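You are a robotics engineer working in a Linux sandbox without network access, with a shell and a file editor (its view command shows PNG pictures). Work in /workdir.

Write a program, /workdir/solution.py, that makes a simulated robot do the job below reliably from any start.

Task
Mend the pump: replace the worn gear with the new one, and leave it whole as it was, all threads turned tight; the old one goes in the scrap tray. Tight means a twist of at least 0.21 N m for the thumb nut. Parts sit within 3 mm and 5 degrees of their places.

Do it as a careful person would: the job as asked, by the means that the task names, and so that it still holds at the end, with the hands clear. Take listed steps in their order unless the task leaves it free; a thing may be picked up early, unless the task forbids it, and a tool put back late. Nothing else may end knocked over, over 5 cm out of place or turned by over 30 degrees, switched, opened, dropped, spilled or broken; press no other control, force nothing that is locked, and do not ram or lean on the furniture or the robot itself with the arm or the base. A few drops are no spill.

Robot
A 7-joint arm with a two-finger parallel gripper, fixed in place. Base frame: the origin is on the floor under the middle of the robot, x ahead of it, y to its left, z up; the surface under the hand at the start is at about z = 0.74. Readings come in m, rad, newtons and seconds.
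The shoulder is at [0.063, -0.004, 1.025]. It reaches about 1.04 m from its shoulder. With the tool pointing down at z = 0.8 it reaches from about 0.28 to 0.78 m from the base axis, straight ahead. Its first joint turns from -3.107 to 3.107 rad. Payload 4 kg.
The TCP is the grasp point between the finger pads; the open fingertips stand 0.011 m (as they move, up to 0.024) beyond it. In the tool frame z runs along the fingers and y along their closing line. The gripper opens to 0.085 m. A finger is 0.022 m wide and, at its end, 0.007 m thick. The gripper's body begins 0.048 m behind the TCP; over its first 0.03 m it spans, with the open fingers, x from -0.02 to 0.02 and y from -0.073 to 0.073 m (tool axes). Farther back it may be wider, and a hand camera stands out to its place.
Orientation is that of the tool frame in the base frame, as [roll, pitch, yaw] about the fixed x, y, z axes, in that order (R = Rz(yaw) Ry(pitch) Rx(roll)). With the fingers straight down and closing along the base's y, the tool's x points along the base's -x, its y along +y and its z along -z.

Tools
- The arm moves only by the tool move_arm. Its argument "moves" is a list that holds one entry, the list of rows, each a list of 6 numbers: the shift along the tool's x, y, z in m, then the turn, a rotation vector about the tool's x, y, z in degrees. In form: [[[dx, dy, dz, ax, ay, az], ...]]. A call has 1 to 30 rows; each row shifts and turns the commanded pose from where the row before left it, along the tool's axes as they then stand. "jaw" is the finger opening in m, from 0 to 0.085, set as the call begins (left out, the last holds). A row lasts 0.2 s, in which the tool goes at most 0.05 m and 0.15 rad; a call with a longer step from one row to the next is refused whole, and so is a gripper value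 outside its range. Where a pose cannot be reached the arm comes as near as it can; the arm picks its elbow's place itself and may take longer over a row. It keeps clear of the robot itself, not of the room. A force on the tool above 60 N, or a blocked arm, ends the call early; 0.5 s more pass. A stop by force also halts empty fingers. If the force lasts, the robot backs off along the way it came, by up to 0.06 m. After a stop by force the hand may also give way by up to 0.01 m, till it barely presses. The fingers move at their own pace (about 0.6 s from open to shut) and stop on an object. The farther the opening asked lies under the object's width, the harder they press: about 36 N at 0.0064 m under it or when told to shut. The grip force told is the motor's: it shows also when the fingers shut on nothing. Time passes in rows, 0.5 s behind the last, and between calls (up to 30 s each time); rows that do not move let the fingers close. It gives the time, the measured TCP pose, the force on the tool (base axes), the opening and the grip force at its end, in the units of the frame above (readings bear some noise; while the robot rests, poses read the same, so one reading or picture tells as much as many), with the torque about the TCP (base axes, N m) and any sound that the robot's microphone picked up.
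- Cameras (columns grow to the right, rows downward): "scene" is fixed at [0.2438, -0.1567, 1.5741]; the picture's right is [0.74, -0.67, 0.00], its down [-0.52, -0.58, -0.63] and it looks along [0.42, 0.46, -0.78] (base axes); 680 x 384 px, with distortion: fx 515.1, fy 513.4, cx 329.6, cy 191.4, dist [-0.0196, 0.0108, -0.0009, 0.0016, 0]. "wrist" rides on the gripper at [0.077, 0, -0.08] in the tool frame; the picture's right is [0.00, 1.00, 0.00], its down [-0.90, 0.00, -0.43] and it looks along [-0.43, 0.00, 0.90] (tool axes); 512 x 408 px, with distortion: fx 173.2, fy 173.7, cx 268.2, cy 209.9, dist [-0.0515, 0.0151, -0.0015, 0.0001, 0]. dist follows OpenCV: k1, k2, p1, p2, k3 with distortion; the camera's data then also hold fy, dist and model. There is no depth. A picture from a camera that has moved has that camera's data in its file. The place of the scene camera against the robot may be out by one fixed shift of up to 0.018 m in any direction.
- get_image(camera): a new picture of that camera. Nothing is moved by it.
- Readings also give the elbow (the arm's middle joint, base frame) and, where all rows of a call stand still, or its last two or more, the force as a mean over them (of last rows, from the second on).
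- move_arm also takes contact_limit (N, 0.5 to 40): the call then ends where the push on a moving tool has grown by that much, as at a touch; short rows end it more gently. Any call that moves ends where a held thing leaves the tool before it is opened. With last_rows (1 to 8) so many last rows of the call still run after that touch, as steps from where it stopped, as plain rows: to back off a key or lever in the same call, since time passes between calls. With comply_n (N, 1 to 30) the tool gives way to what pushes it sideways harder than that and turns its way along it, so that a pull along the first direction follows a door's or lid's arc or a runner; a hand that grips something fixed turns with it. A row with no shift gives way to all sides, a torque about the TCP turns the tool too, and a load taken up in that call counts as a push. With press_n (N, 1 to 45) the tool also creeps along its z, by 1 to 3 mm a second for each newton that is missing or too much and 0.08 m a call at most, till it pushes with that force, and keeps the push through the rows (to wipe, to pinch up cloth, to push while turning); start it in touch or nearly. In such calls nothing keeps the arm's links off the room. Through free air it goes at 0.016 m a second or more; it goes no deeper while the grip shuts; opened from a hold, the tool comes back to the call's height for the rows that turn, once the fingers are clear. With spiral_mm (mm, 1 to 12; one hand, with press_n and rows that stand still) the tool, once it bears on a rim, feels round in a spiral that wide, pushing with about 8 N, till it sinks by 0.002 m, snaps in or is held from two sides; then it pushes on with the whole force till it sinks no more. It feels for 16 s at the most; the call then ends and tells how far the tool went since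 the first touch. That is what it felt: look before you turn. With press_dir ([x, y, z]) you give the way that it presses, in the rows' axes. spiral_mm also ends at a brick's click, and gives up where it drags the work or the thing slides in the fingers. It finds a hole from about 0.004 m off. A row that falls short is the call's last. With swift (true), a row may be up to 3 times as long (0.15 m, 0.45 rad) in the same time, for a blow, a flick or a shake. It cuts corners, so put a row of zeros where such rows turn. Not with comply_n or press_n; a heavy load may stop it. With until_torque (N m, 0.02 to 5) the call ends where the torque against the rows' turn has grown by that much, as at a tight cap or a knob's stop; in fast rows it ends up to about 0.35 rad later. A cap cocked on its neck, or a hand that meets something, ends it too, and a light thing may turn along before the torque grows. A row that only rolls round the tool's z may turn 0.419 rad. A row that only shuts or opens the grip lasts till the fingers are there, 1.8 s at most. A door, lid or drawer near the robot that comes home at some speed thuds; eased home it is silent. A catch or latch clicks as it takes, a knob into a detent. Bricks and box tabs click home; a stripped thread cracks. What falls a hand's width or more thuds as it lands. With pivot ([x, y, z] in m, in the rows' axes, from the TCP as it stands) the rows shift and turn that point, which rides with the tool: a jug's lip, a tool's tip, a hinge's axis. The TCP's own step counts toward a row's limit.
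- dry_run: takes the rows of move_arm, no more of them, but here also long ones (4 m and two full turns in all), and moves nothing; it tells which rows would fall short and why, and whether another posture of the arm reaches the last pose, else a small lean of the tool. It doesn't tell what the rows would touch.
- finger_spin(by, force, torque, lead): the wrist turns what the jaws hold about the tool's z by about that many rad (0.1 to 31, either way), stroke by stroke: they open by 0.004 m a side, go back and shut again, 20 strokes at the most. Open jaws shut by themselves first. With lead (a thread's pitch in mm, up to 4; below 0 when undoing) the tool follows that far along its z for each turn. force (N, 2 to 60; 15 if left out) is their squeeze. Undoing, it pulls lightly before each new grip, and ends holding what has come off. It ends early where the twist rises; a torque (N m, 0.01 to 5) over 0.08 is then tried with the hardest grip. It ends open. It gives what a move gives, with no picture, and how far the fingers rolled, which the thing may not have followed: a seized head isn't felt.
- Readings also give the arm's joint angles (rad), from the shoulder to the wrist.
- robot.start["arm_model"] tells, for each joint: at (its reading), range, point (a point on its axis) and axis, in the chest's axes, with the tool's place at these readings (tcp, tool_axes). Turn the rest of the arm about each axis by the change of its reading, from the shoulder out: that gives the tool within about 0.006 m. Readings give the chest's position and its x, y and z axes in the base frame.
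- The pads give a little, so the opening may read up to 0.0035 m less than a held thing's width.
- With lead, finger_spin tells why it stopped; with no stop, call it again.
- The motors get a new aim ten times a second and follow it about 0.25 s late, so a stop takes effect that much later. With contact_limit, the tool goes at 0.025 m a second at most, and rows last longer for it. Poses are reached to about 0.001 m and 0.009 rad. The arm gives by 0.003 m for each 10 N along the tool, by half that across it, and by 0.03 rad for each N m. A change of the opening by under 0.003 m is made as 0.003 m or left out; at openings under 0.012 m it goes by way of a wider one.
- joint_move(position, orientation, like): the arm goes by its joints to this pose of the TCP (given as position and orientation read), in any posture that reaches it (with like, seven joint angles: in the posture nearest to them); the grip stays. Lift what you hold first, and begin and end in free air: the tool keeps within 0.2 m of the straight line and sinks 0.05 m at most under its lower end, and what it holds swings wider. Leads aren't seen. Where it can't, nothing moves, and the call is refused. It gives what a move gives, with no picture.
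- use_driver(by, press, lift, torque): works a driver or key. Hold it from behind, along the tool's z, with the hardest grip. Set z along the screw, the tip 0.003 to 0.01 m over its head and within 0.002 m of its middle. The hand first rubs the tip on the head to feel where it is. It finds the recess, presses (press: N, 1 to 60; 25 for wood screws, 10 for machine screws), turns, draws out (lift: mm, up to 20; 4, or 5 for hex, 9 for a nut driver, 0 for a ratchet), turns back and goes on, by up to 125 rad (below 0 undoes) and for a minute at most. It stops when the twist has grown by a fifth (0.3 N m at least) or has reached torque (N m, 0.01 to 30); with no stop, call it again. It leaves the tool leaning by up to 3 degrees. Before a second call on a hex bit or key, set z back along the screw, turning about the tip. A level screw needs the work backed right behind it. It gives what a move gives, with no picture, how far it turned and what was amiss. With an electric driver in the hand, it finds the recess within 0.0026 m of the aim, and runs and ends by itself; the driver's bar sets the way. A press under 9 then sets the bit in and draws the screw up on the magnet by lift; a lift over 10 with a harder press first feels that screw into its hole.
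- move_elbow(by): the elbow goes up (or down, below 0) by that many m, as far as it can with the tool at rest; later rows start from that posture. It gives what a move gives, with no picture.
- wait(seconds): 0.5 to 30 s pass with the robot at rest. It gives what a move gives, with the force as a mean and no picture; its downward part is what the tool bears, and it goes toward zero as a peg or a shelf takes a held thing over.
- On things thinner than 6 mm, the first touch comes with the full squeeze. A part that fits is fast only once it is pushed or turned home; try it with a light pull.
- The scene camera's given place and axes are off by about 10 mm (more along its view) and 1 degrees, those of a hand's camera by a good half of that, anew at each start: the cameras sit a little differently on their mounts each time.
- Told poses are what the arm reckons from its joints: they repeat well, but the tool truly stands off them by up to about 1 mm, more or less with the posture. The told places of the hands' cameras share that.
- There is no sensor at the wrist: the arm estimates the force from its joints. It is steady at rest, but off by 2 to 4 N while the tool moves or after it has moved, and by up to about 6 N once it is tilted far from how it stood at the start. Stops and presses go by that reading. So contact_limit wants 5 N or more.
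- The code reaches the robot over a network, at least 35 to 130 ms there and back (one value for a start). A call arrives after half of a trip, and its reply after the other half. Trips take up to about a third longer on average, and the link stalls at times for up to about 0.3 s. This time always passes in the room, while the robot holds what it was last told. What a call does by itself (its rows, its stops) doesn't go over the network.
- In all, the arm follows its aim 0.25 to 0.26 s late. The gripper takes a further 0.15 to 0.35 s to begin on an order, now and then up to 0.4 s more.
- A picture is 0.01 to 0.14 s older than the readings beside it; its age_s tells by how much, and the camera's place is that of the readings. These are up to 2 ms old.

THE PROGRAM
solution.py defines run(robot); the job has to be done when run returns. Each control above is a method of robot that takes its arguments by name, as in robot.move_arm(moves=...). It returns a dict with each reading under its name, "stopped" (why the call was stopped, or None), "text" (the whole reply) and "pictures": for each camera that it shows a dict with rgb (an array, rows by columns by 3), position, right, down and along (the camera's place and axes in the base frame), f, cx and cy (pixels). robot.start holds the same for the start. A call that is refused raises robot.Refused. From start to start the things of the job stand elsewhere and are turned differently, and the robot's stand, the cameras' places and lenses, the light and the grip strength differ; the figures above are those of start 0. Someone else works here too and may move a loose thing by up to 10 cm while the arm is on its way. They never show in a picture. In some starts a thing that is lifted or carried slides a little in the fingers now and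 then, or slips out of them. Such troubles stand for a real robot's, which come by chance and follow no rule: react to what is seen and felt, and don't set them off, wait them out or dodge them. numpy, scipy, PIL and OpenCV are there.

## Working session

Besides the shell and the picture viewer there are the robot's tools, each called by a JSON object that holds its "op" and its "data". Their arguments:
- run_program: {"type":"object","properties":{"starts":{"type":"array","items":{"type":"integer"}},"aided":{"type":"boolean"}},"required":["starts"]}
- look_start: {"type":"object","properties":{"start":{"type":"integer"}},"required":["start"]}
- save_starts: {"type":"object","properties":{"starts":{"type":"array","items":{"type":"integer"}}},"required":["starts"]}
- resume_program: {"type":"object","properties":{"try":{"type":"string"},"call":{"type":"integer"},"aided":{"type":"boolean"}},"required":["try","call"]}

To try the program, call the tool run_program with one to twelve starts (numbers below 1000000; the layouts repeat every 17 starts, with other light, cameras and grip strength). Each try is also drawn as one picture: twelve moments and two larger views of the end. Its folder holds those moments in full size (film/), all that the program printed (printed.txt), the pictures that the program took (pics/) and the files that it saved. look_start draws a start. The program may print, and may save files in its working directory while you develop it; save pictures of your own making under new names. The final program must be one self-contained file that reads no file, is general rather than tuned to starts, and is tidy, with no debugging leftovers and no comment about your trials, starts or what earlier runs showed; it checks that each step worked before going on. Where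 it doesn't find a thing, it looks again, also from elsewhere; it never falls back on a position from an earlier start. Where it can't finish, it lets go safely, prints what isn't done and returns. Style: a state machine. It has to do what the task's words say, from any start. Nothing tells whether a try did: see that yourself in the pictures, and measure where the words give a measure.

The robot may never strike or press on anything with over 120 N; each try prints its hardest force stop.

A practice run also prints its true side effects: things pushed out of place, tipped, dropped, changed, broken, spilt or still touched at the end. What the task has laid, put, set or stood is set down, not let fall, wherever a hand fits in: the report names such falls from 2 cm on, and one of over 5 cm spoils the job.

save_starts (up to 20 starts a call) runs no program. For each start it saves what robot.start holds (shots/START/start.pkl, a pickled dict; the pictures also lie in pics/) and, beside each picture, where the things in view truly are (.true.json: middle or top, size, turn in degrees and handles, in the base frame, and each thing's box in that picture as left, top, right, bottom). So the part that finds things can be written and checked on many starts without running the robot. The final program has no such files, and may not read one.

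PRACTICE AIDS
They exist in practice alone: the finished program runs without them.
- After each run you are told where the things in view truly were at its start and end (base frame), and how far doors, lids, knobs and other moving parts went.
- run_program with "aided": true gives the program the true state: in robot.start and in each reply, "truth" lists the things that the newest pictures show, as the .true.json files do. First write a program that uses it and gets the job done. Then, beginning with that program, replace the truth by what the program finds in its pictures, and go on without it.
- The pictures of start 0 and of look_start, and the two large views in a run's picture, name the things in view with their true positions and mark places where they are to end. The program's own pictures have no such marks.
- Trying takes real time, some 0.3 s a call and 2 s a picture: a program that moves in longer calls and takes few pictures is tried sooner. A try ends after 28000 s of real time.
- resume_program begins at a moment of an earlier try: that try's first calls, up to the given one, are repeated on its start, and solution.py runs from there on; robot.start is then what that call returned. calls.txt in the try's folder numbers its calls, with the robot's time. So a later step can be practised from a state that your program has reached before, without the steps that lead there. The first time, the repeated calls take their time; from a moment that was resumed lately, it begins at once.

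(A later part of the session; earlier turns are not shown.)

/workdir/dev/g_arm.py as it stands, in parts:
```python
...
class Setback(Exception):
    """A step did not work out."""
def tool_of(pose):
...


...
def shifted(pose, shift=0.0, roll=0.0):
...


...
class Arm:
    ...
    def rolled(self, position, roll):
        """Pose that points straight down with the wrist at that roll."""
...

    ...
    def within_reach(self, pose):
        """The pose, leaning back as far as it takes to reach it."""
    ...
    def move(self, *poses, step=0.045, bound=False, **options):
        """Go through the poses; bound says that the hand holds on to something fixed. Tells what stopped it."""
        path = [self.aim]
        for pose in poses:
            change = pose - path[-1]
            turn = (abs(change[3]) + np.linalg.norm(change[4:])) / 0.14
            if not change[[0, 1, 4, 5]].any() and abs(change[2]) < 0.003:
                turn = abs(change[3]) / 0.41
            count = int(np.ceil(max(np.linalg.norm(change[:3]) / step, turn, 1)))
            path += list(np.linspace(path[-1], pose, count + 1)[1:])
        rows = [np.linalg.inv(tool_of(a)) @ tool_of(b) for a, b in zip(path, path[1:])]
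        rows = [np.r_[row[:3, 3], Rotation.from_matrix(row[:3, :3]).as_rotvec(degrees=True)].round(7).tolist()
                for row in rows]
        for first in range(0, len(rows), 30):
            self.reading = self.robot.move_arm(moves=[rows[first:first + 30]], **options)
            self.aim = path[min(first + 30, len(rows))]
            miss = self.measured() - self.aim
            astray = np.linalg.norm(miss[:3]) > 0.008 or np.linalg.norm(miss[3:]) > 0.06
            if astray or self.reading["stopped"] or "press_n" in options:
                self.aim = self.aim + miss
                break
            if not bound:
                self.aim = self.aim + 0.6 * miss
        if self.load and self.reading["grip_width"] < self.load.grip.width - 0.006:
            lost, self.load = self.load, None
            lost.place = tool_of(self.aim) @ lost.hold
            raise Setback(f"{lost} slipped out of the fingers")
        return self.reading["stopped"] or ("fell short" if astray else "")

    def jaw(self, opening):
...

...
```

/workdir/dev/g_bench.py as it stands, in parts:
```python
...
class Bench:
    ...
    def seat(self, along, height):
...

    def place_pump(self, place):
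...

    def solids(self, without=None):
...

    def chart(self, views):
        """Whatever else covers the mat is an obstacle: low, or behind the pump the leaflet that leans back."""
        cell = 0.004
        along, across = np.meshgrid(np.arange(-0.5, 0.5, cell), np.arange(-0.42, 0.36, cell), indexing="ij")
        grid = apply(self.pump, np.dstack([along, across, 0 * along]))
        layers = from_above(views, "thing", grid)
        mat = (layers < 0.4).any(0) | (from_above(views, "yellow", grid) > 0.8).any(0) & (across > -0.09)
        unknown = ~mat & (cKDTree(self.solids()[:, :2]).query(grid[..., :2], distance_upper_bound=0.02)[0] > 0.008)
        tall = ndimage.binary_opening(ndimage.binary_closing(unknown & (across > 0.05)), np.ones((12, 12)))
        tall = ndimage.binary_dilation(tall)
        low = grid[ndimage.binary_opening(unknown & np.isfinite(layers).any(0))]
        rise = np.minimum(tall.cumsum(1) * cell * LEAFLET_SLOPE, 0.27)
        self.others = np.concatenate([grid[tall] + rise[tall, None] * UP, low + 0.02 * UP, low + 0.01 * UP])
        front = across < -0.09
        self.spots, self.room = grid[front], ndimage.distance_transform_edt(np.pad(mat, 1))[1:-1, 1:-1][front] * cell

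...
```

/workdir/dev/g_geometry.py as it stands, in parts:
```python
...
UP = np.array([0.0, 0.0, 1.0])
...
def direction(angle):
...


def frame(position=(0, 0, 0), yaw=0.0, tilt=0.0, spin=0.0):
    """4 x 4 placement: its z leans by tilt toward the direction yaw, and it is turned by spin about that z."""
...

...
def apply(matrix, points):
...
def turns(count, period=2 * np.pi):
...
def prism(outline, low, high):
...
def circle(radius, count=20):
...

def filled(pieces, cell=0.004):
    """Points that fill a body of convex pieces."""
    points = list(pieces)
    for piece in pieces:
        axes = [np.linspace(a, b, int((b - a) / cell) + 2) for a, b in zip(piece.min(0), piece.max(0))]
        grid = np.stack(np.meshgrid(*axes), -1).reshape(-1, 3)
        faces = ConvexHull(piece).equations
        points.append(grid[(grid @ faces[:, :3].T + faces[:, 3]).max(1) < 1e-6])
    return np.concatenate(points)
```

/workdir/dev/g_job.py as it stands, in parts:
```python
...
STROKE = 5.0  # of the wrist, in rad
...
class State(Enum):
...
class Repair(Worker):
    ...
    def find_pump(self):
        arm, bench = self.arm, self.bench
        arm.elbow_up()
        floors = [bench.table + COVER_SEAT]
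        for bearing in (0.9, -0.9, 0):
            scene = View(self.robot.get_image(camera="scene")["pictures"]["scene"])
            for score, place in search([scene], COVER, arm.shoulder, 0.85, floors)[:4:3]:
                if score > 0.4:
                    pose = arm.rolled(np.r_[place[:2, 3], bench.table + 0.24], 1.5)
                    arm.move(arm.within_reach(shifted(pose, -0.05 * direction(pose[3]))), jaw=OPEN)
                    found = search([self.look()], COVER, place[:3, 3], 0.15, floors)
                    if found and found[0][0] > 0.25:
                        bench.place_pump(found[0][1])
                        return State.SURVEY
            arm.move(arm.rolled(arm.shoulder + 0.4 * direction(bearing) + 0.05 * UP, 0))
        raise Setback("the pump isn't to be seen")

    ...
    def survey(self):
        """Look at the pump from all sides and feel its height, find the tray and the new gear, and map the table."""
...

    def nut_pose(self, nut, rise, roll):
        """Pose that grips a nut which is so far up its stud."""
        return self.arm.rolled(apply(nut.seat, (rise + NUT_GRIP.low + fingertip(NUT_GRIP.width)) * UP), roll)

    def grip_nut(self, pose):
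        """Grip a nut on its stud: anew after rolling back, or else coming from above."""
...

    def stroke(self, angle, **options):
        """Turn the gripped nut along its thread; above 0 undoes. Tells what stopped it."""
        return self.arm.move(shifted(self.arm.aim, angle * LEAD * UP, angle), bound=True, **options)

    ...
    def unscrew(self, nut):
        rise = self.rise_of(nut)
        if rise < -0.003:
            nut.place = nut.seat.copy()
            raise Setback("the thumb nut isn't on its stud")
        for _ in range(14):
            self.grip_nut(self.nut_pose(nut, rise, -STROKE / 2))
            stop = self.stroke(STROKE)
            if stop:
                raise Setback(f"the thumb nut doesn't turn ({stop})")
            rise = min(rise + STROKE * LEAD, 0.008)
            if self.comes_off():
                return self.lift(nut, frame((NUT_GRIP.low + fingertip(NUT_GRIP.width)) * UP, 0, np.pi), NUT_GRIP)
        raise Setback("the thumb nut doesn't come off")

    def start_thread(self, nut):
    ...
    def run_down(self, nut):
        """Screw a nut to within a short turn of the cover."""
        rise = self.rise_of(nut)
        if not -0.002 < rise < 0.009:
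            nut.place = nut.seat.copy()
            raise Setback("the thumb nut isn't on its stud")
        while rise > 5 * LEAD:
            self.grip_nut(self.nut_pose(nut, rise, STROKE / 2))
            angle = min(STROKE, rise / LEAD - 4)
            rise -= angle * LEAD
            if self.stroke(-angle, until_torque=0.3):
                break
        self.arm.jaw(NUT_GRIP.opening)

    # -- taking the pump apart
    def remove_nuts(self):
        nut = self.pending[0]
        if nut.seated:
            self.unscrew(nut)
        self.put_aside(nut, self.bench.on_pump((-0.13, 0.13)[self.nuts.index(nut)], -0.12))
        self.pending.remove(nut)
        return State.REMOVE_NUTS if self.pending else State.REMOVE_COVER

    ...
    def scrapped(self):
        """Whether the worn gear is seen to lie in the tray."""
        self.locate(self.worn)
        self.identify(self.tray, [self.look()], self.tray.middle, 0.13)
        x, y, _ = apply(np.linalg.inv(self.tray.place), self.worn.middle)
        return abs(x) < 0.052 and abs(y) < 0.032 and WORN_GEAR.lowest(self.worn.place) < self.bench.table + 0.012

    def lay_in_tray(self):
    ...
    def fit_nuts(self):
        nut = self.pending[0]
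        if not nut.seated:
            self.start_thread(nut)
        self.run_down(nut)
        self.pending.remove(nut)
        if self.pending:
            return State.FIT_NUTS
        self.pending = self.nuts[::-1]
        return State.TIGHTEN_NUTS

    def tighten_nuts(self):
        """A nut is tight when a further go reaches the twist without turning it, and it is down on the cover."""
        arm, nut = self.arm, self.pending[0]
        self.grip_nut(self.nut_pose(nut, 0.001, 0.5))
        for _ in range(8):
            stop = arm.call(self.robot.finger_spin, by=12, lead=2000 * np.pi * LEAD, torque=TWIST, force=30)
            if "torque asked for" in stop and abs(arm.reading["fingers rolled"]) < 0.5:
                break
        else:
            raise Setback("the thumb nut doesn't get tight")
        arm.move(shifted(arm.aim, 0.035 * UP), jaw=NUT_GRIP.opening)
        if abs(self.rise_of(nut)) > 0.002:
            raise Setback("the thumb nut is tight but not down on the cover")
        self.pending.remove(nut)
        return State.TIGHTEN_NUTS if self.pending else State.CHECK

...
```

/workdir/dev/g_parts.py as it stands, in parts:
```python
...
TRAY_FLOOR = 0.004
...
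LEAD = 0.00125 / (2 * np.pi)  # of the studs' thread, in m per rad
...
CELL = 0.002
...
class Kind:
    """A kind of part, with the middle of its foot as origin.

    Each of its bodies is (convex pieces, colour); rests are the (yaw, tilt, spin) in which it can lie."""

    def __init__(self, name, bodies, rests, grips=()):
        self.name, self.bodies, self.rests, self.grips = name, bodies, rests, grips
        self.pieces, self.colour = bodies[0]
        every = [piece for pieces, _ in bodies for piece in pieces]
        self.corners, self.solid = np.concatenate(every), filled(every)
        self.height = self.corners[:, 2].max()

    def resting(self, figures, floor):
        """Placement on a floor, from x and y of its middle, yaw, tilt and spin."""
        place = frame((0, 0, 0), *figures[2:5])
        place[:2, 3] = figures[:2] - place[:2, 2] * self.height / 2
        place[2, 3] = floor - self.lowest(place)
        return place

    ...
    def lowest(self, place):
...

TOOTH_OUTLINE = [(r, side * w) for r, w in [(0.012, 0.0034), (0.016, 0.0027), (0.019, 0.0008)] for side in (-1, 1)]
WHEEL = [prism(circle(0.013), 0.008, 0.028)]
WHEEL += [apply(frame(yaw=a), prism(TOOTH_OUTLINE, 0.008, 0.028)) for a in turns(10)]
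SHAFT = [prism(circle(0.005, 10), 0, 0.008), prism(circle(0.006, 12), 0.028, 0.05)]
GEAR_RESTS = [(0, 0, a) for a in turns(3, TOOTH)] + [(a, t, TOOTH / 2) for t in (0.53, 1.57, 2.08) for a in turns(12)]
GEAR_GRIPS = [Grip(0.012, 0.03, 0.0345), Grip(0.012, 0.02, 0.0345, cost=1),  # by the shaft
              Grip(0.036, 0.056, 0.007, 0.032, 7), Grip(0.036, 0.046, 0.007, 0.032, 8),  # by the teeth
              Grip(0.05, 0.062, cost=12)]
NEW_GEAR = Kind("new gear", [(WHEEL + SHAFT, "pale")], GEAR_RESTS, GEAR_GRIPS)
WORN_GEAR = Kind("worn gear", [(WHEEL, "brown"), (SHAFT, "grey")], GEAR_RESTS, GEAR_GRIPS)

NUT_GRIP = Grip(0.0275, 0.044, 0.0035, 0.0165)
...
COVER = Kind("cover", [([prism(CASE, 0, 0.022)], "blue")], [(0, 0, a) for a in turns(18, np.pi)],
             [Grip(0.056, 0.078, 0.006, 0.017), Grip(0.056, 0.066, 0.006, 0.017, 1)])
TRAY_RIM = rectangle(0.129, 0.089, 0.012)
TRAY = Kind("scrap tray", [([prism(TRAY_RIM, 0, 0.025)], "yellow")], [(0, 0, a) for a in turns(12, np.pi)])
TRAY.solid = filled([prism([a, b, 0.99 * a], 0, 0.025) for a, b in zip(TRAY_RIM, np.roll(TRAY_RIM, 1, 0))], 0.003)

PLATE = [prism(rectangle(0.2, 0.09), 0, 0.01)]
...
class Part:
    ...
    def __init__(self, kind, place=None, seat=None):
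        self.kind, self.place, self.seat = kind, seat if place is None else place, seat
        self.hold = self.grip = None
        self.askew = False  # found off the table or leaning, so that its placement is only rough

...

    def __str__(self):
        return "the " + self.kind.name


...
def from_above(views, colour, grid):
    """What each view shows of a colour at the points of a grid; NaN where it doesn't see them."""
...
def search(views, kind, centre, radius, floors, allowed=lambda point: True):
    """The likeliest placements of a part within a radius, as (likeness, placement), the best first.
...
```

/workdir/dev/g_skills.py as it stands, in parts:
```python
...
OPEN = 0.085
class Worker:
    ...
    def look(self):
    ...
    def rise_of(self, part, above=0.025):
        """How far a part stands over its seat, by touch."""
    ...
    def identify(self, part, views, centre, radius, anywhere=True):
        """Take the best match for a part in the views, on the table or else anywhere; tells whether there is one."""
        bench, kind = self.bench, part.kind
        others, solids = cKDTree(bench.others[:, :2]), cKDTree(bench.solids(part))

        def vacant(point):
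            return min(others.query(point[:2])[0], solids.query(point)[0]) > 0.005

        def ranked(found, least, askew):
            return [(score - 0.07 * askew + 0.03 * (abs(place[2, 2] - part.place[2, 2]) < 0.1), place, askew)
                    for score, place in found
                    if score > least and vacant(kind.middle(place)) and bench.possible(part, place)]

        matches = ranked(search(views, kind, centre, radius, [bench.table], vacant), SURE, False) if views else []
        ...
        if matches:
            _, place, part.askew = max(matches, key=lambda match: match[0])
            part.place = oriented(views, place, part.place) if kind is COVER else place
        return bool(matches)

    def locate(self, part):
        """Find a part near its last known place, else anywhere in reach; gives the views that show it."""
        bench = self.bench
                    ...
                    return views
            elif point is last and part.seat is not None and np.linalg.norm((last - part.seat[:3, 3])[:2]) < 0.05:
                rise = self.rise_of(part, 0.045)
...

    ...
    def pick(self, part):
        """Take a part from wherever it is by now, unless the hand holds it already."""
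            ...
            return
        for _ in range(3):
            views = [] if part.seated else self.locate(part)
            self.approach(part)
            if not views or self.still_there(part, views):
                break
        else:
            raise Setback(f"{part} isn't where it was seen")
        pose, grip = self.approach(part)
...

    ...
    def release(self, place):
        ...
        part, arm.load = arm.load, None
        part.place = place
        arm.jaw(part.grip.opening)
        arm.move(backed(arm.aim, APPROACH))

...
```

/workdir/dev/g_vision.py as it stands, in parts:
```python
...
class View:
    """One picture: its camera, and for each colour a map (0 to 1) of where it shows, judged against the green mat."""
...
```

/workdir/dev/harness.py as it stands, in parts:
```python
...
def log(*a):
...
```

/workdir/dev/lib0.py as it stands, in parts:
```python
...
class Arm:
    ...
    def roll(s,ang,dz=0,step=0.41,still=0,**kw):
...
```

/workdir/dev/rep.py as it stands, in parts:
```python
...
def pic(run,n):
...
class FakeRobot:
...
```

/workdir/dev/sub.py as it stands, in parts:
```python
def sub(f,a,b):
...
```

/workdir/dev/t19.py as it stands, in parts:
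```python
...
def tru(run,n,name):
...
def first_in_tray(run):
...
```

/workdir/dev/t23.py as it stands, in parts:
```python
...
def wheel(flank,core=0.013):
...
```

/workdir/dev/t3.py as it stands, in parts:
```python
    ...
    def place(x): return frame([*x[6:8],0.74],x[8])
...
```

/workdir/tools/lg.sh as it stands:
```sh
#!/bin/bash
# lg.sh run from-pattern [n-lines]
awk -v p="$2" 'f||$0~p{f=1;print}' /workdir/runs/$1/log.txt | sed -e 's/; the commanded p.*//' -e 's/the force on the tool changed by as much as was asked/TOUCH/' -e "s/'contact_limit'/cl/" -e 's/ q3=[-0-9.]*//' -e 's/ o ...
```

```bash
cd /workdir/dev; /workdir/tools/lg.sh 023_start47 '> fit_new_gear' 215 190 | grep -v "^ T \|image" | head -150
```

```text
> fit_new_gear (real 768)
 [257] move6 {'jaw': 0.085} t=530.3 p=[0.5874 0.2778 0.8684] h=1.045 q7=0.21 F=[2.0, -0.4, 0.5] Mz=0.01 w=0.0851 
< teeth light mean 0.77 amp 0.29 phase 0.3
> pick new gear (real 770)
 [259] move8 {'jaw': 0.085} t=532.7 p=[0.4357 0.0602 0.8998] h=1.045 q7=0.44 F=[0.6, 0.0, 0.4] Mz=0.1 w=0.0851 
 [261] move6 {'jaw': 0.085} t=534.7 p=[ 0.5562 -0.0092 0.8983] h=1.046 q7=0.64 F=[0.5, 0.1, 0.4] Mz=-0.14 w=0.0851 
 [263] move6 {'jaw': 0.085} t=536.7 p=[0.5561 0.1305 0.8987] h=1.044 q7=0.39 F=[1.0, -1.3, 0.3] Mz=-0.1 w=0.0851 
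 search new gear 3 0.73 [0.5388 0.0989 0.763 ] t30 y-140.4 | 0.72 [0.5388 0.0987 0.763 ] t30 y-103.3 | 0.72 [0.5387 0.0989 0.7629] t30 y178.7
< identify True [0.5388 0.0989 0.763 ] t30 askew False
 [265] move8 {'jaw': 0.03} t=542.6 p=[0.5288 0.0948 0.8436] h=0.342 q7=-0.21 F=[1.2, -2.1, 0.5] Mz=-0.09 w=0.0297 
 search new gear 4 0.75 [0.5389 0.0987 0.763 ] t30 y-140.5 | 0.75 [0.539 0.0987 0.763 ] t30 y-103.3 | 0.74 [0.5389 0.0988 0.7631] t30 y178.5
< identify True [0.5389 0.0987 0.763 ] t30 askew False
 [267] move9 {cl: 8} t=546.5 p=[0.5285 0.0949 0.7985] h=0.344 q7=-0.25 F=[0.1, -0.7, 0.3] Mz=0.11 w=0.0297 
 [268] move1 {'jaw': 0} t=547.8 p=[0.5292 0.0946 0.7988] h=0.335 q7=-0.26 F=[0.3, -1.0, 1.4] Mz=0.09 w=0.0119 
> lift new gear (real 794)
 [269] move7 {cl: 15} t=549.8 p=[0.529 0.0946 0.8293] h=0.335 q7=-0.25 F=[0.7, -0.7, -1.8] Mz=-0.24 w=0.0119 
< lift [ 0.0229 -0. 0.0575] tilt 149.9 yaw 159.9 Grip(width=0.012, opening=0.03, low=0.0345, high=None, cost=0)
> pick new gear (real 796)
> park (real 796)
 [270] move12 t=553.0 p=[0.3948 0.4842 0.8244] h=0.003 q7=-0.91 F=[-0.1, -1.0, -0.5] Mz=-0.04 w=0.0119 
 [271] move8 {cl: 7} t=555.1 p=[0.3949 0.4845 0.7998] h=0.0 q7=-0.91 F=[-0.3, -2.8, 1.5] Mz=-0.03 w=0.0115 stopped in row 8: TOUCH
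 [272] move1 {'jaw': 0.03} t=556.3 p=[0.3949 0.4845 0.7997] h=0.0 q7=-0.91 F=[-0.1, -2.5, 1.0] Mz=0.0 w=0.0297 
 [273] move1 t=557.0 p=[0.4168 0.4841 0.8387] h=0.0 q7=-0.90 F=[1.7, -1.9, -1.4] Mz=-0.11 w=0.0297 
> pick new gear (real 805)
 [274] move6 {'jaw': 0.085} t=559.3 p=[0.2609 0.4851 0.8996] h=-0.004 q7=-1.40 F=[1.0, -0.6, -0.6] Mz=-0.03 w=0.0851 
 [276] move6 {'jaw': 0.085} t=561.4 p=[0.3808 0.415 0.8981] h=-0.003 q7=-1.13 F=[-0.3, -1.6, 0.3] Mz=0.13 w=0.0851 
 [278] move6 {'jaw': 0.085} t=563.4 p=[0.3804 0.5542 0.8983] h=-0.002 q7=-1.20 F=[0.5, -1.3, 0.5] Mz=0.07 w=0.0851 
 search new gear 3 0.82 [0.386 0.4844 0.764 ] t0 y16.9 | 0.82 [0.386 0.4844 0.764 ] t0 y16.9 | 0.82 [0.3861 0.4844 0.764 ] t0 y16.8
< identify True [0.386 0.4844 0.764 ] t0 askew False
 [280] move4 {'jaw': 0.03} t=566.8 p=[0.3857 0.4842 0.8434] h=-0.004 q7=-1.19 F=[1.7, -0.3, 0.6] Mz=0.04 w=0.0304 
 search new gear 4 0.82 [0.3861 0.4844 0.764 ] t0 y16.9 | 0.82 [0.3861 0.4844 0.764 ] t0 y16.9 | 0.82 [0.3861 0.4844 0.764 ] t0 y16.8
< identify True [0.3861 0.4844 0.764 ] t0 askew False
 [282] move10 {cl: 8} t=571.0 p=[0.3859 0.4846 0.7981] h=0.005 q7=-1.19 F=[2.0, -2.0, 0.3] Mz=0.06 w=0.0304 
 [283] move1 {'jaw': 0} t=572.1 p=[0.3859 0.4846 0.798 ] h=0.005 q7=-1.19 F=[2.0, -2.0, 0.4] Mz=0.06 w=0.0115 
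> lift new gear (real 824)
 [284] move7 {cl: 15} t=574.1 p=[0.3867 0.4847 0.8285] h=0.005 q7=-1.18 F=[1.5, -0.5, -1.3] Mz=-0.18 w=0.0115 
< lift [ 0.0003 -0. 0.059 ] tilt 179.9 yaw -16.6 Grip(width=0.012, opening=0.03, low=0.0345, high=None, cost=0)
 [285] move9 t=576.7 p=[0.6101 0.2842 0.8909] h=0.965 q7=0.20 F=[0.6, -1.6, 0.0] Mz=-0.03 w=0.0115 
 [286] move1 t=577.5 p=[0.6101 0.2845 0.8918] h=0.963 q7=0.20 F=[0.9, -1.2, -0.3] Mz=0.0 w=0.0115 
 [287] move1 t=578.2 p=[0.6101 0.2845 0.8917] h=0.963 q7=0.20 F=[0.9, -1.3, -0.3] Mz=-0.01 w=0.0115 
> check_hold (real 830)
 inhand [ -0.2982 -0.2974 -0.8454 -47.7945] 0.39 0.41
 inhand [ -0.1482 -0.1972 -0.5502 -70.5965] 0.12 0.4
 inhand [ -0.4897 -0.309 -1.3516 -23.7321] 0.04 0.42
< check_hold [ 0.0003 -0. 0.059 ] tilt 179.9 yaw -16.6
 [289] move1 t=579.1 p=[0.6097 0.2837 0.8926] h=0.963 q7=0.20 F=[-0.4, -1.2, -1.0] Mz=-0.01 w=0.0115 
> insert (real 832)
 [290] move17 {cl: 7} t=583.4 p=[0.6097 0.2836 0.8121] h=0.963 q7=0.17 F=[1.4, -1.4, 1.7] Mz=-0.01 w=0.0115 stopped in row 17: TOUCH
< insert 0.1 mm
 [291] move1 {'jaw': 0.03} t=584.5 p=[0.6097 0.2836 0.8121] h=0.963 q7=0.17 F=[1.4, -1.3, 1.1] Mz=0.01 w=0.0297 
 [292] move1 t=585.3 p=[0.609 0.2833 0.8564] h=0.963 q7=0.19 F=[1.3, -1.6, -0.6] Mz=0.03 w=0.0297 
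> touch (real 839)
 [293] move3 {'jaw': 0.001} t=586.9 p=[0.6097 0.2838 0.8522] h=0.962 q7=0.19 F=[-0.3, -1.6, 0.4] Mz=0.04 w=0.0 
 [294] move8 {cl: 6} t=589.0 p=[0.6099 0.2846 0.8273] h=0.963 q7=0.18 F=[0.7, 0.0, 2.0] Mz=0.01 w=0.0 stopped in row 8: TOUCH
 [295] move1 t=589.7 p=[0.6099 0.2831 0.8522] h=0.963 q7=0.19 F=[0.7, -1.3, 0.7] Mz=0.01 w=0.0 
< touch -0.1 mm
> fit_cover (real 845)
> pick cover (real 845)
 [296] move8 {'jaw': 0.085} t=592.1 p=[0.3511 0.2641 0.899 ] h=0.962 q7=-0.16 F=[1.2, -0.4, 0.7] Mz=0.07 w=0.0851 
 [298] move6 {'jaw': 0.085} t=594.3 p=[0.4721 0.1939 0.8987] h=0.962 q7=0.13 F=[0.3, -1.0, 1.0] Mz=0.07 w=0.0851 
 [300] move6 {'jaw': 0.085} t=596.3 p=[0.4722 0.3334 0.8991] h=0.962 q7=-0.06 F=[1.6, -2.4, -1.4] Mz=0.18 w=0.0851 
 search cover 3 0.86 [0.4585 0.3009 0.75 ] t0 y89.9 | 0.86 [0.4585 0.3009 0.75 ] t0 y89.9 | 0.86 [0.4585 0.3009 0.75 ] t0 y89.9
< identify True [0.4585 0.3009 0.75 ] t0 askew False
 [302] move7 {'jaw': 0.078} t=598.8 p=[0.4593 0.3011 0.8103] h=1.571 q7=0.39 F=[0.3, -0.9, -1.3] Mz=0.08 w=0.078 
 [303] move1 t=599.5 p=[0.4587 0.3006 0.81 ] h=1.569 q7=0.38 F=[0.9, -0.9, -1.5] Mz=0.11 w=0.078 
 search cover 4 0.86 [0.4585 0.3009 0.75 ] t0 y89.9 | 0.86 [0.4585 0.3009 0.75 ] t0 y89.9 | 0.86 [0.4585 0.3009 0.75 ] t0 y89.9
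< identify True [0.4585 0.3009 0.75 ] t0 askew False
 [305] move5 {'jaw': 0.085} t=601.4 p=[0.3779 0.2556 0.8988] h=1.567 q7=0.39 F=[0.7, -1.8, 1.4] Mz=0.0 w=0.0851 
 [307] move6 {'jaw': 0.085} t=603.6 p=[0.4981 0.1861 0.8989] h=1.567 q7=0.68 F=[1.5, -2.3, 1.2] Mz=0.04 w=0.0851 
 [309] move6 {'jaw': 0.085} t=605.6 p=[0.4982 0.3252 0.8982] h=1.567 q7=0.51 F=[0.6, 0.3, 0.7] Mz=-0.02 w=0.0851 
 search cover 3 0.90 [0.3719 0.3074 0.75 ] t0 y91.3 | 0.90 [0.3719 0.3074 0.75 ] t0 y91.3 | 0.90 [0.3719 0.3074 0.75 ] t0 y91.3
< identify True [0.3719 0.3074 0.75 ] t0 askew False
 [311] move7 {'jaw': 0.085} t=608.1 p=[0.2917 0.2619 0.8995] h=1.567 q7=0.24 F=[1.1, -1.4, -0.7] Mz=-0.18 w=0.0851 
 [313] move6 {'jaw': 0.085} t=610.9 p=[0.4115 0.1942 0.8995] h=1.567 q7=0.56 F=[1.5, -1.9, -0.3] Mz=0.08 w=0.0851 
 [315] move6 {'jaw': 0.085} t=613.0 p=[0.4115 0.3322 0.8988] h=1.567 q7=0.35 F=[0.6, -2.5, 0.4] Mz=-0.03 w=0.0851 
 search cover 3 0.88 [0.3717 0.3073 0.75 ] t0 y91.2 | 0.88 [0.3718 0.3073 0.75 ] t0 y91.2 | 0.88 [0.3718 0.3073 0.75 ] t0 y91.2
< identify True [0.3717 0.3073 0.75 ] t0 askew False
 [317] move4 {'jaw': 0.078} t=615.7 p=[0.3728 0.3069 0.8096] h=1.59 q7=0.20 F=[0.1, -1.7, 0.7] Mz=0.12 w=0.078 
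 [318] move1 t=616.5 p=[0.3717 0.3076 0.8106] h=1.59 q7=0.20 F=[0.5, -1.8, 0.8] Mz=0.07 w=0.078 
 search cover 4 0.88 [0.3718 0.3073 0.75 ] t0 y91.2 | 0.88 [0.3718 0.3073 0.75 ] t0 y91.2 | 0.88 [0.3718 0.3073 0.75 ] t0 y91.2
< identify True [0.3718 0.3073 0.75 ] t0 askew False
 [320] move10 {cl: 8} t=619.2 p=[0.3715 0.3074 0.7649] h=1.59 q7=0.14 F=[-0.4, -0.5, 1.6] Mz=0.02 w=0.078 
 [321] move1 {'jaw': 0} t=620.9 p=[0.372 0.307 0.765] h=1.592 q7=0.14 F=[-0.7, -1.1, 0.1] Mz=0.05 w=0.056 
> lift cover (real 881)
 [322] move7 {cl: 15} t=623.6 p=[0.3714 0.3067 0.7944] h=1.59 q7=0.18 F=[0.1, -0.5, -1.6] Mz=0.14 w=0.056 
< lift [ 0.0004 -0. 0.026 ] tilt 179.6 yaw 180.0 Grip(width=0.056, opening=0.078, low=0.006, high=0.017, cost=0)
 [323] move9 t=626.2 p=[0.6093 0.3014 0.8591] h=1.58 q7=0.72 F=[0.9, -0.8, -1.1] Mz=0.05 w=0.056 
 [324] move1 t=627.0 p=[0.6104 0.3002 0.8584] h=1.569 q7=0.72 F=[-1.4, -1.5, -2.0] Mz=-0.03 w=0.056 
 [325] move1 t=627.7 p=[0.6094 0.2995 0.8587] h=1.569 q7=0.72 F=[0.2, -1.8, -2.0] Mz=-0.04 w=0.056 
> insert (real 887)
 [326] move11 {cl: 7} t=631.1 p=[0.6095 0.2999 0.8108] h=1.569 q7=0.69 F=[2.1, -1.4, -0.6] Mz=0.16 w=0.056 stopped in row 11: TOUCH
< insert -0.2 mm
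 [327] move1 {'jaw': 0.078} t=632.4 p=[0.6095 0.3 0.8109] h=1.569 q7=0.69 F=[1.8, -1.7, 1.1] Mz=0.16 w=0.0784 
 [328] move1 t=633.2 p=[0.6085 0.2999 0.8553] h=1.569 q7=0.72 F=[0.6, -1.1, 0.3] Mz=-0.11 w=0.0784 
> touch (real 894)
 [329] move3 {'jaw': 0.001} t=635.4 p=[0.6104 0.3005 0.8563] h=1.567 q7=0.73 F=[1.5, -0.9, 1.0] Mz=-0.12 w=0.0 
 [330] move8 {cl: 6} t=637.5 p=[0.61 0.3007 0.8314] h=1.567 q7=0.72 F=[0.8, -1.6, 0.9] Mz=-0.05 w=0.0 stopped in row 8: TOUCH
 [331] move1 t=638.3 p=[0.6097 0.3005 0.856 ] h=1.569 q7=0.73 F=[1.0, -1.4, -0.1] Mz=0.05 w=0.0 
< touch 0.0 mm
> fit_nuts (real 899)
> start_thread thumb nut (real 899)
> pick thumb nut (real 899)
 [332] move7 {'jaw': 0.085} t=641.4 p=[0.4097 0.3861 0.8998] h=1.576 q7=0.31 F=[0.6, -2.3, 0.4] Mz=0.06 w=0.0847 
 [334] move6 {'jaw': 0.085} t=643.4 p=[0.5301 0.3173 0.8984] h=1.574 q7=0.60 F=[0.6, -0.1, 0.5] Mz=-0.02 w=0.0847 
 [336] move6 {'jaw': 0.085} t=646.1 p=[0.5309 0.457 0.8998] h=1.574 q7=0.56 F=[-0.1, -1.2, 0.7] Mz=-0.06 w=0.0847 
 search thumb nut 3 0.80 [0.4897 0.4323 0.7485] t0 y-3.0 | 0.74 [0.489 0.4336 0.7524] t90 y-151.4 | 0.74 [0.4903 0.4313 0.7524] t90 y-149.1
< identify True [0.4897 0.4323 0.7485] t0 askew False
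 [338] move4 {'jaw': 0.044} t=649.3 p=[0.4901 0.4331 0.8128] h=1.566 q7=0.39 F=[1.2, -1.0, -0.5] Mz=-0.02 w=0.0444 
 [339] move1 t=650.2 p=[0.4893 0.4316 0.8124] h=1.573 q7=0.40 F=[1.7, -0.6, 0.2] Mz=-0.03 w=0.0444 
 [340] move1 t=651.8 p=[0.4902 0.4326 0.8111] h=1.573 q7=0.40 F=[2.0, -1.2, 0.2] Mz=0.04 w=0.0444 
 search thumb nut 4 0.80 [0.4897 0.4322 0.7485] t0 y-4.7 | 0.74 [0.4888 0.4335 0.7525] t90 y-153.4 | 0.74 [0.4903 0.4312 0.7524] t90 y-148.7
< identify True [0.4897 0.4322 0.7485] t0 askew False
 [342] move1 t=652.9 p=[0.4891 0.4316 0.8111] h=1.573 q7=0.40 F=[0.8, -1.7, -0.3] Mz=0.01 w=0.0444 
 [343] move1 t=653.7 p=[0.4904 0.4324 0.8115] h=1.573 q7=0.40 F=[0.8, -1.7, 0.4] Mz=-0.01 w=0.0444 
 [344] move9 {cl: 8} t=656.0 p=[0.4897 0.4326 0.7659] h=1.564 q7=0.38 F=[0.9, -0.7, 1.1] Mz=0.12 w=0.0444 
 [345] move1 {'jaw': 0} t=657.9 p=[0.4898 0.4326 0.7661] h=1.564 q7=0.38 F=[0.7, -0.7, 1.2] Mz=0.11 w=0.0276 
> lift thumb nut (real 916)
 [346] move7 {cl: 15} t=659.8 p=[0.4896 0.4321 0.7971] h=1.564 q7=0.39 F=[-0.2, -1.3, -1.1] Mz=0.06 w=0.0276 
< lift [-0.0004 0. 0.0271] tilt 180.0 yaw 94.3 Grip(width=0.0275, opening=0.044, low=0.0035, high=0.0165, cost=0)
 [347] move14 t=663.2 p=[0.6092 0.3543 0.8602] h=3.065 q7=2.11 F=[-0.5, -2.3, 0.1] Mz=-0.13 w=0.0276 
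 [348] move1 t=664.0 p=[0.6093 0.3538 0.8597] h=3.072 q7=2.12 F=[-1.0, -2.4, 0.3] Mz=-0.13 w=0.0276 
 [349] move1 t=664.8 p=[0.6088 0.3546 0.8593] h=3.072 q7=2.13 F=[-0.4, -2.2, 0.1] Mz=-0.12 w=0.0276 
> insert (real 922)
 [350] move6 {cl: 7} t=666.6 p=[0.6096 0.355 0.8416] h=3.072 q7=2.12 F=[-0.7, -1.8, 0.5] Mz=-0.02 w=0.0276 stopped in row 6: TOUCH
 [351] move3 {'press_n': 6, 'spiral_mm': 4} t=672.3 p=[0.6094 0.3549 0.8415] h=3.052 q7=2.09 F=[-0.9, -1.3, 0.7] Mz=-0.08 w=0.0276 stopped in row 3: it sank and bears again, or is held from 
< insert 7.4 mm
 [352] move13 {'press_n': 5} t=680.2 p=[0.6096 0.3545 0.8403] h=-1.95 q7=-2.48 F=[1.6, -0.7, 3.3] Mz=0.18 w=0.0276 
 [353] move1 t=681.0 p=[0.6096 0.3545 0.8403] h=-1.947 q7=-2.48 F=[4.1, 0.6, -4.5] Mz=0.15 w=0.0276 
 [354] move1 {'jaw': 0.044} t=682.6 p=[0.6096 0.3545 0.8403] h=-1.946 q7=-2.48 F=[1.3, -0.1, -0.2] Mz=0.15 w=0.0441 
 [355] move2 t=683.6 p=[0.6088 0.3553 0.8881] h=-1.946 q7=-2.48 F=[0.7, -0.4, 0.6] Mz=0.17 w=0.0441 
> run_down thumb nut (real 941)
> touch (real 941)
 [356] move3 {'jaw': 0.001} t=685.2 p=[0.61 0.3541 0.8744] h=-1.948 q7=-2.47 F=[1.2, -0.7, -1.2] Mz=-0.04 w=0.0 
 [357] move8 {cl: 6} t=687.0 p=[0.61 0.3543 0.8569] h=-1.946 q7=-2.47 F=[1.7, -2.0, 0.6] Mz=-0.04 w=0.0 stopped in row 6: TOUCH
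 [358] move1 t=687.7 p=[0.6095 0.354 0.8744] h=-1.946 q7=-2.47 F=[1.3, -0.7, 0.1] Mz=-0.05 w=0.0 
< touch 6.5 mm
 [359] move30 {'jaw': 0.044} t=694.9 p=[0.6097 0.3542 0.8723] h=2.098 q7=1.28 F=[0.3, -1.6, 0.6] Mz=-0.03 w=0.0444 
 [360] move8 {'jaw': 0.044} t=697.0 p=[0.6096 0.3547 0.8712] h=3.072 q7=2.18 F=[2.6, -0.9, -0.1] Mz=0.08 w=0.0444 
 [361] move7 {cl: 8} t=699.0 p=[0.6103 0.3542 0.8417] h=3.07 q7=2.17 F=[0.5, -1.3, -0.6] Mz=0.07 w=0.0444 
 [362] move1 {'jaw': 0} t=700.5 p=[0.6098 0.3548 0.842 ] h=3.069 q7=2.17 F=[3.2, 1.0, -0.2] Mz=0.03 w=0.0276 
 [363] move13 {'until_torque': 0.3} t=705.6 p=[0.6104 0.3546 0.8407] h=-1.93 q7=-2.13 F=[3.8, 0.4, -0.1] Mz=-0.1 w=0.0276 
 [364] move1 {'jaw': 0.044} t=706.7 p=[0.6095 0.3538 0.8408] h=-1.932 q7=-2.13 F=[0.2, -1.6, -0.1] Mz=-0.11 w=0.0444 
 [365] move1 t=707.5 p=[0.6095 0.3539 0.8407] h=-1.93 q7=-2.13 F=[0.3, -1.6, -0.1] Mz=-0.11 w=0.0444 
 [366] move13 t=712.5 p=[0.6097 0.354 0.841 ] h=3.075 q7=2.15 F=[1.1, -2.6, 0.3] Mz=-0.2 w=0.0444 
 [367] move1 t=713.3 p=[0.6094 0.3542 0.8394] h=3.072 q7=2.14 F=[1.1, -2.7, 0.0] Mz=-0.08 w=0.0444 
 [368] move1 t=714.0 p=[0.6102 0.355 0.8394] h=3.07 q7=2.15 F=[1.5, -2.9, -1.0] Mz=-0.04 w=0.0444 
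 [369] move1 {'jaw': 0} t=715.4 p=[0.6097 0.3551 0.8407] h=3.072 q7=2.14 F=[1.0, -2.0, 1.6] Mz=-0.1 w=0.028 
 [370] move13 {'until_torque': 0.3} t=723.2 p=[0.6099 0.3544 0.8398] h=-1.932 q7=-2.13 F=[1.6, -2.7, 2.3] Mz=-0.04 w=0.028 
 [371] move1 {'jaw': 0.044} t=724.5 p=[0.6095 0.3542 0.8385] h=-1.932 q7=-2.13 F=[0.5, -1.6, -0.1] Mz=0.05 w=0.0444 
 [372] move1 t=725.3 p=[0.6096 0.3542 0.8386] h=-1.932 q7=-2.13 F=[0.6, -1.6, 0.0] Mz=0.06 w=0.0444 
```

```bash
cd /workdir/dev; cp -r /workdir/dev /workdir/dev_bak2; python3 - <<'E'
from sub import sub
# --- parts
sub('g_parts.py','''    Each of its bodies is (convex pieces, colour); rests are the (yaw, tilt, spin) in which it can lie."""

    def __init__(self, name, bodies, rests, grips=()):
        self.name, self.bodies, self.rests, self.grips = name, bodies, rests, grips
        self.pieces, self.colour = bodies[0]
        every = [piece for pieces, _ in bodies for piece in pieces]
        self.corners, self.solid = np.concatenate(every), filled(every)
''','''    Its bodies, as (convex pieces, colour), are what pictures show of it, and its bulk is the room that it takes.
    Rests are the (yaw, tilt, spin) in which it can lie."""

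    def __init__(self, name, bodies, rests, grips=(), bulk=None):
        self.name, self.bodies, self.rests, self.grips = name, bodies, rests, grips
        self.pieces, self.colour = bodies[0]
        self.corners, self.solid = np.concatenate(bulk or self.pieces), filled(bulk or self.pieces)
''')
sub('g_parts.py','''TOOTH_OUTLINE = [(r, side * w) for r, w in [(0.012, 0.0034), (0.016, 0.0027), (0.019, 0.0008)] for side in (-1, 1)]
WHEEL = [prism(circle(0.013), 0.008, 0.028)]
WHEEL += [apply(frame(yaw=a), prism(TOOTH_OUTLINE, 0.008, 0.028)) for a in turns(10)]
''','''def wheel(flank):
    """A gear's body, from the radii and half widths of a tooth."""
    tooth = prism([(radius, side * width) for radius, width in flank for side in (-1, 1)], 0.008, 0.028)
    return [prism(circle(0.013), 0.008, 0.028), *(apply(frame(yaw=a), tooth) for a in turns(10))]


NEW_WHEEL = wheel([(0.012, 0.0034), (0.016, 0.0027), (0.019, 0.0008)])
WORN_WHEEL = wheel([(0.012, 0.003), (0.0175, 0.0005)])
''')
sub('g_parts.py','''[(WHEEL + SHAFT, "pale")]''','''[(NEW_WHEEL + SHAFT, "pale")]''')
sub('g_parts.py','''WORN_GEAR = Kind("worn gear", [(WHEEL, "brown"), (SHAFT, "grey")], GEAR_RESTS, GEAR_GRIPS)''','''WORN_GEAR = Kind("worn gear", [(WORN_WHEEL, "brown"), ([prism(circle(0.006, 12), 0.0495, 0.05)], "grey")],
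                 GEAR_RESTS, GEAR_GRIPS, WORN_WHEEL + SHAFT)''')
sub('g_parts.py','''TRAY = Kind("scrap tray", [([prism(TRAY_RIM, 0, 0.025)], "yellow")], [(0, 0, a) for a in turns(12, np.pi)])
TRAY.solid = filled([prism([a, b, 0.99 * a], 0, 0.025) for a, b in zip(TRAY_RIM, np.roll(TRAY_RIM, 1, 0))], 0.003)
''','''TRAY = Kind("scrap tray", [([prism(TRAY_RIM, 0, 0.025)], "yellow")], [(0, 0, a) for a in turns(12, np.pi)],
            bulk=[prism([a, b, 0.99 * a], 0, 0.025) for a, b in zip(TRAY_RIM, np.roll(TRAY_RIM, 1, 0))])
''')
sub('g_parts.py','''        self.askew = False  # found off the table or leaning, so that its placement is only rough''','''        self.askew = False  # it has fallen, or was found off the table, so that its placement is only rough''')
sub('g_parts.py','''    def __str__(self):
        return "the " + self.kind.name
''','''    def near_seat(self, distance):
        return self.seat is not None and np.linalg.norm((self.middle - self.seat[:3, 3])[:2]) < distance

    def __str__(self):
        return "the " + self.kind.name
''')
sub('g_geometry.py','''def filled(pieces, cell=0.004):''','''def filled(pieces):''')
sub('g_geometry.py','''int((b - a) / cell) + 2)''','''int((b - a) / 0.004) + 2)''')
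sub('g_arm.py','''            lost.place = tool_of(self.aim) @ lost.hold
''','''            lost.place, lost.askew = tool_of(self.aim) @ lost.hold, True
''')
# --- bench
sub('g_bench.py','''        mat = (layers < 0.4).any(0) | (from_above(views, "yellow", grid) > 0.8).any(0) & (across > -0.09)
        unknown = ~mat & (cKDTree(self.solids()[:, :2]).query(grid[..., :2], distance_upper_bound=0.02)[0] > 0.008)
''','''        mat = (layers < 0.4).any(0)
        known = np.concatenate([self.solids(), *(apply(part.place, filled(part.kind.pieces)) for part in self.parts)])
        unknown = ~mat & (cKDTree(known[:, :2]).query(grid[..., :2], distance_upper_bound=0.02)[0] > 0.008)
''')
# --- skills
sub('g_skills.py','''            return min(others.query(point[:2])[0], solids.query(point)[0]) > 0.005''','''            return kind is TRAY or min(others.query(point[:2])[0], solids.query(point)[0]) > 0.005''')
sub('g_skills.py','''            _, place, part.askew = max(matches, key=lambda match: match[0])
''','''            _, place, askew = max(matches, key=lambda match: match[0])
            part.askew |= askew
''')
sub('g_skills.py','''            elif point is last and part.seat is not None and np.linalg.norm((last - part.seat[:3, 3])[:2]) < 0.05:''','''            elif point is last and part.near_seat(0.05):''')
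sub('g_skills.py','''        part.place = place
        arm.jaw(''','''        part.place, part.askew = place, False
        arm.jaw(''')
# --- job
sub('g_job.py','''            for score, place in search([scene], COVER, arm.shoulder, 0.85, floors)[:4:3]:
                if score > 0.4:
                    pose = arm.rolled(np.r_[place[:2, 3], bench.table + 0.24], 1.5)
                    arm.move(arm.within_reach(shifted(pose, -0.05 * direction(pose[3]))), jaw=OPEN)
                    found = search([self.look()], COVER, place[:3, 3], 0.15, floors)
                    if found and found[0][0] > 0.25:
                        bench.place_pump(found[0][1])
                        return State.SURVEY
''','''            for score, place in search([scene], COVER, arm.shoulder, 0.85, floors)[:1]:
                if score > 0.4:
                    pose = arm.rolled(np.r_[place[:2, 3], bench.table + 0.24], 1.5)
                    arm.move(arm.within_reach(shifted(pose, -0.05 * direction(pose[3]))), jaw=OPEN)
                    found = search([self.look()], COVER, place[:3, 3], 0.15, floors)
                    if found and found[0][0] > 0.25:
                        bench.place_pump(found[0][1])
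                        return State.SURVEY
''')
sub('g_job.py','''        rise = self.rise_of(nut)
        if rise < -0.003:
            nut.place = nut.seat.copy()
            raise Setback("the thumb nut isn't on its stud")
        for _ in range(14):''','''        rise = self.nut_rise(nut)
        for _ in range(14):''')
sub('g_job.py','''    def nut_pose(self, nut, rise, roll):''','''    def on_stud(self, nut):
        """Whether a nut is on its stud, where it may also have fallen."""
        if nut.askew and not nut.seated:
            self.locate(nut)
            if nut.near_seat(0.004):
                nut.place = nut.seat
        return nut.seated

    def nut_rise(self, nut):
        rise = self.rise_of(nut)
        if not -0.003 < rise < 0.01:
            nut.place, nut.askew = nut.seat.copy(), False
            raise Setback("the thumb nut isn't on its stud")
        return rise

    def nut_pose(self, nut, rise, roll):''')
sub('g_job.py','''        """Screw a nut to within a short turn of the cover."""
        rise = self.rise_of(nut)
        if not -0.002 < rise < 0.009:
            nut.place = nut.seat.copy()
            raise Setback("the thumb nut isn't on its stud")
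        while rise > 5 * LEAD:
            self.grip_nut(self.nut_pose(nut, rise, STROKE / 2))
            angle = min(STROKE, rise / LEAD - 4)
            rise -= angle * LEAD
            if self.stroke(-angle, until_torque=0.3):
                break
        self.arm.jaw(NUT_GRIP.opening)
''','''        """Screw a nut to within a short turn of the cover; one that doesn't get there is taken off again."""
        rise = self.nut_rise(nut)
        for _ in range(2):
            while rise > 5 * LEAD:
                self.grip_nut(self.nut_pose(nut, rise, STROKE / 2))
                angle = min(STROKE, rise / LEAD - 4)
                rise -= angle * LEAD
                if self.stroke(-angle, until_torque=0.3):
                    break
            self.leave_nut()
            rise = self.nut_rise(nut)
            if rise < 0.002:
                return
        self.unscrew(nut)
        raise Setback("the thumb nut doesn't run down its thread")
''')
sub('g_job.py','''    def stroke(self, angle, **options):''','''    def leave_nut(self):
        self.arm.jaw(NUT_GRIP.opening)
        self.arm.move(shifted(self.arm.aim, 0.035 * UP))

    def stroke(self, angle, **options):''')
sub('g_job.py','''        if nut.seated:
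            self.unscrew(nut)''','''        if self.on_stud(nut):
            self.unscrew(nut)''')
sub('g_job.py','''        if not nut.seated:
            self.start_thread(nut)''','''        if not self.on_stud(nut):
            self.start_thread(nut)''')
sub('g_job.py','''        arm.move(shifted(arm.aim, 0.035 * UP), jaw=NUT_GRIP.opening)
''','''        self.leave_nut()
''')
sub('g_job.py','''        """Whether the worn gear is seen to lie in the tray."""
        self.locate(self.worn)
        self.identify(self.tray, [self.look()], self.tray.middle, 0.13)
        x, y, _ = apply(np.linalg.inv(self.tray.place), self.worn.middle)
        return abs(x) < 0.052 and abs(y) < 0.032 and WORN_GEAR.lowest(self.worn.place) < self.bench.table + 0.012
''','''        """Whether the worn gear shows inside the tray's rim."""
        views = self.locate(self.tray)
        x, y = np.meshgrid(np.arange(-0.06, 0.06, CELL), np.arange(-0.04, 0.04, CELL))
        floor = apply(self.tray.place, np.dstack([x, y, np.full_like(x, TRAY_FLOOR)]))
        brown = (from_above(views, "brown", floor + 0.018 * UP) > 0.7).mean(0) > 0.5
        if brown.sum() * CELL ** 2 < 0.0003:
            return False
        self.worn.place = frame(floor[brown].mean(0))
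        return True
''')
sub('g_job.py','''        for _ in range(3):
            if not self.worn.seated and self.scrapped():
                return State.CHECK if self.new.seated else State.FIT_NEW_GEAR
            self.pick(self.worn)
            self.lay_in_tray()
        raise Setback("the worn gear doesn't stay in the tray")
''','''        if self.worn.seated or not self.scrapped():
            self.pick(self.worn)
            self.lay_in_tray()
            if not self.scrapped():
                raise Setback("the worn gear doesn't stay in the tray")
        return State.CHECK if self.new.seated else State.FIT_NEW_GEAR
''')
E
cat > t24.py <<'E'
from t19 import *
for run in ['023_start17','023_start36','023_start37','023_start47']:
    ns=first_in_tray(run); D=[pic(run,n) for n in ns]; V=[View(d['p'],d['mount']) for d in D]; t=tru(run,ns[0],'scrap tray')
    s,F=search(V,TRAY,np.array(t['centre']),0.1,[D[0]['table']])[0]
    x, y = np.meshgrid(np.arange(-0.06, 0.06, CELL), np.arange(-0.04, 0.04, CELL))
    floor = apply(F, np.dstack([x, y, np.full_like(x, TRAY_FLOOR)]))
    brown = (from_above(V, "brown", floor + 0.018 * UP) > 0.7).mean(0) > 0.5
    print(run,round(s,2),brown.sum()*CELL**2*1e4,floor[brown].mean(0),t['centre'])
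import os
for n in sorted(map(int,os.listdir('/workdir/shots'))):
    st=FakeRobot(n).start; v=View(st['pictures']['scene']); r=search([v],COVER,np.array([.06,0,1.02]),0.85,[0.786])
    print(n,[(round(s,2),F[:2,3].round(2).tolist()) for s,F in r[::3]][:3])
E
python3 t24.py
cat > m_torque.py <<'E'
def MODE(job):
    job.find_pump(); job.survey(); arm=job.arm
    def truth(tag):
        r=job.robot.get_image(camera='wrist')
        log(tag,[(t['centre'],t['yaw']) for t in r['truth'] if t['name']=='thumb nut'])
    def ramp_(sign,n,step):
        out=[]
        for i in range(n):
            arm.move(shifted(arm.aim,roll=sign*step),bound=True); r=job.robot.wait(seconds=0.5); out.append((round(r['orientation'][2],3),r['torque'][2]))
        log('RAMP',out)
    nut=job.nuts[0]
    truth('initial')
    job.grip_nut(job.nut_pose(nut,0,0)); r=job.robot.wait(seconds=0.5); log('base',r['torque'])
    ramp_(1,14,0.02); job.stroke(1.5); ramp_(1,2,0.02); ramp_(-1,3,0.02); job.leave_nut(); truth('loosened')
    job.pending=[nut]; job.tighten_nuts(); truth('tightened')
    other=job.nuts[1]
    job.grip_nut(job.nut_pose(other,0,0)); job.stroke(1.5); job.leave_nut(); job.pending=[other]; job.tighten_nuts(); truth('other tightened')
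    job.grip_nut(job.nut_pose(nut,0,0)); r=job.robot.wait(seconds=0.5); log('base',r['torque'])
    ramp_(1,16,0.02); job.stroke(1.0); job.leave_nut(); truth('loosened again')
    job.grip_nut(job.nut_pose(nut,0,0)); ramp_(-1,3,0.05)
    for k in range(30):
        arm.move(shifted(arm.aim,roll=-0.05),bound=True); r=job.robot.wait(seconds=0.5); log('TIGHT',r['orientation'][2],r['torque'][2])
        if abs(r['torque'][2])>0.5: break
    job.leave_nut(); truth('hand tightened')
E
python3 build.py m_torque.py
```

```text
023_start17 0.84 7.08 [0.699  0.0095 0.7436] [0.7, 0.01, 0.752]
023_start36 0.65 7.52 [0.679  0.044  0.7442] [0.679, 0.043, 0.752]
023_start37 0.83 6.319999999999999 [ 0.698  -0.0384  0.7432] [0.7, -0.04, 0.752]
023_start47 0.76 6.92 [0.6547 0.0618 0.743 ] [0.654, 0.06, 0.752]
0 [(np.float32(0.77), [0.6, 0.25])]
1 [(np.float32(0.63), [0.62, 0.18]), (np.float32(0.25), [0.77, 0.21]), (np.float32(0.14), [0.72, 0.15])]
2 [(np.float32(0.68), [0.62, 0.25]), (np.float32(0.25), [0.84, 0.22])]
3 [(np.float32(0.7), [0.62, 0.22])]
4 [(np.float32(0.76), [0.65, 0.3])]
5 [(np.float32(0.73), [0.6, 0.29])]
6 [(np.float32(0.89), [0.64, 0.24])]
7 [(np.float32(0.74), [0.67, 0.3])]
8 [(np.float32(0.8), [0.61, 0.1])]
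9 [(np.float32(0.62), [0.59, 0.32]), (np.float32(0.6), [0.59, 0.32])]
10 [(np.float32(0.71), [0.62, 0.31])]
11 [(np.float32(0.87), [0.6, 0.33])]
12 [(np.float32(0.71), [0.35, -0.61])]
13 [(np.float32(0.91), [0.62, 0.34]), (np.float32(0.58), [0.63, 0.35])]
14 [(np.float32(0.85), [0.71, 0.22])]
15 [(np.float32(0.89), [0.62, 0.21])]
16 [(np.float32(0.82), [0.7, 0.33])]
17 [(np.float32(0.76), [0.64, 0.25])]
18 [(np.float32(0.82), [0.61, 0.22])]
19 [(np.float32(0.84), [0.59, 0.24])]
20 [(np.float32(0.75), [0.63, 0.2])]
29 [(np.float32(0.87), [0.34, -0.65])]
30 [(np.float32(0.83), [0.6, 0.29])]
31 [(np.float32(0.83), [0.66, 0.25])]
48 [(np.float32(0.8), [0.65, 0.25])]
65 [(np.float32(0.69), [0.65, 0.26]), (np.float32(0.25), [0.8, 0.21])]
1003 [(np.float32(0.83), [0.62, 0.25])]
5014 [(np.float32(0.85), [0.68, 0.29])]
77777 [(np.float32(0.84), [0.62, 0.28])]
1425 lines
```

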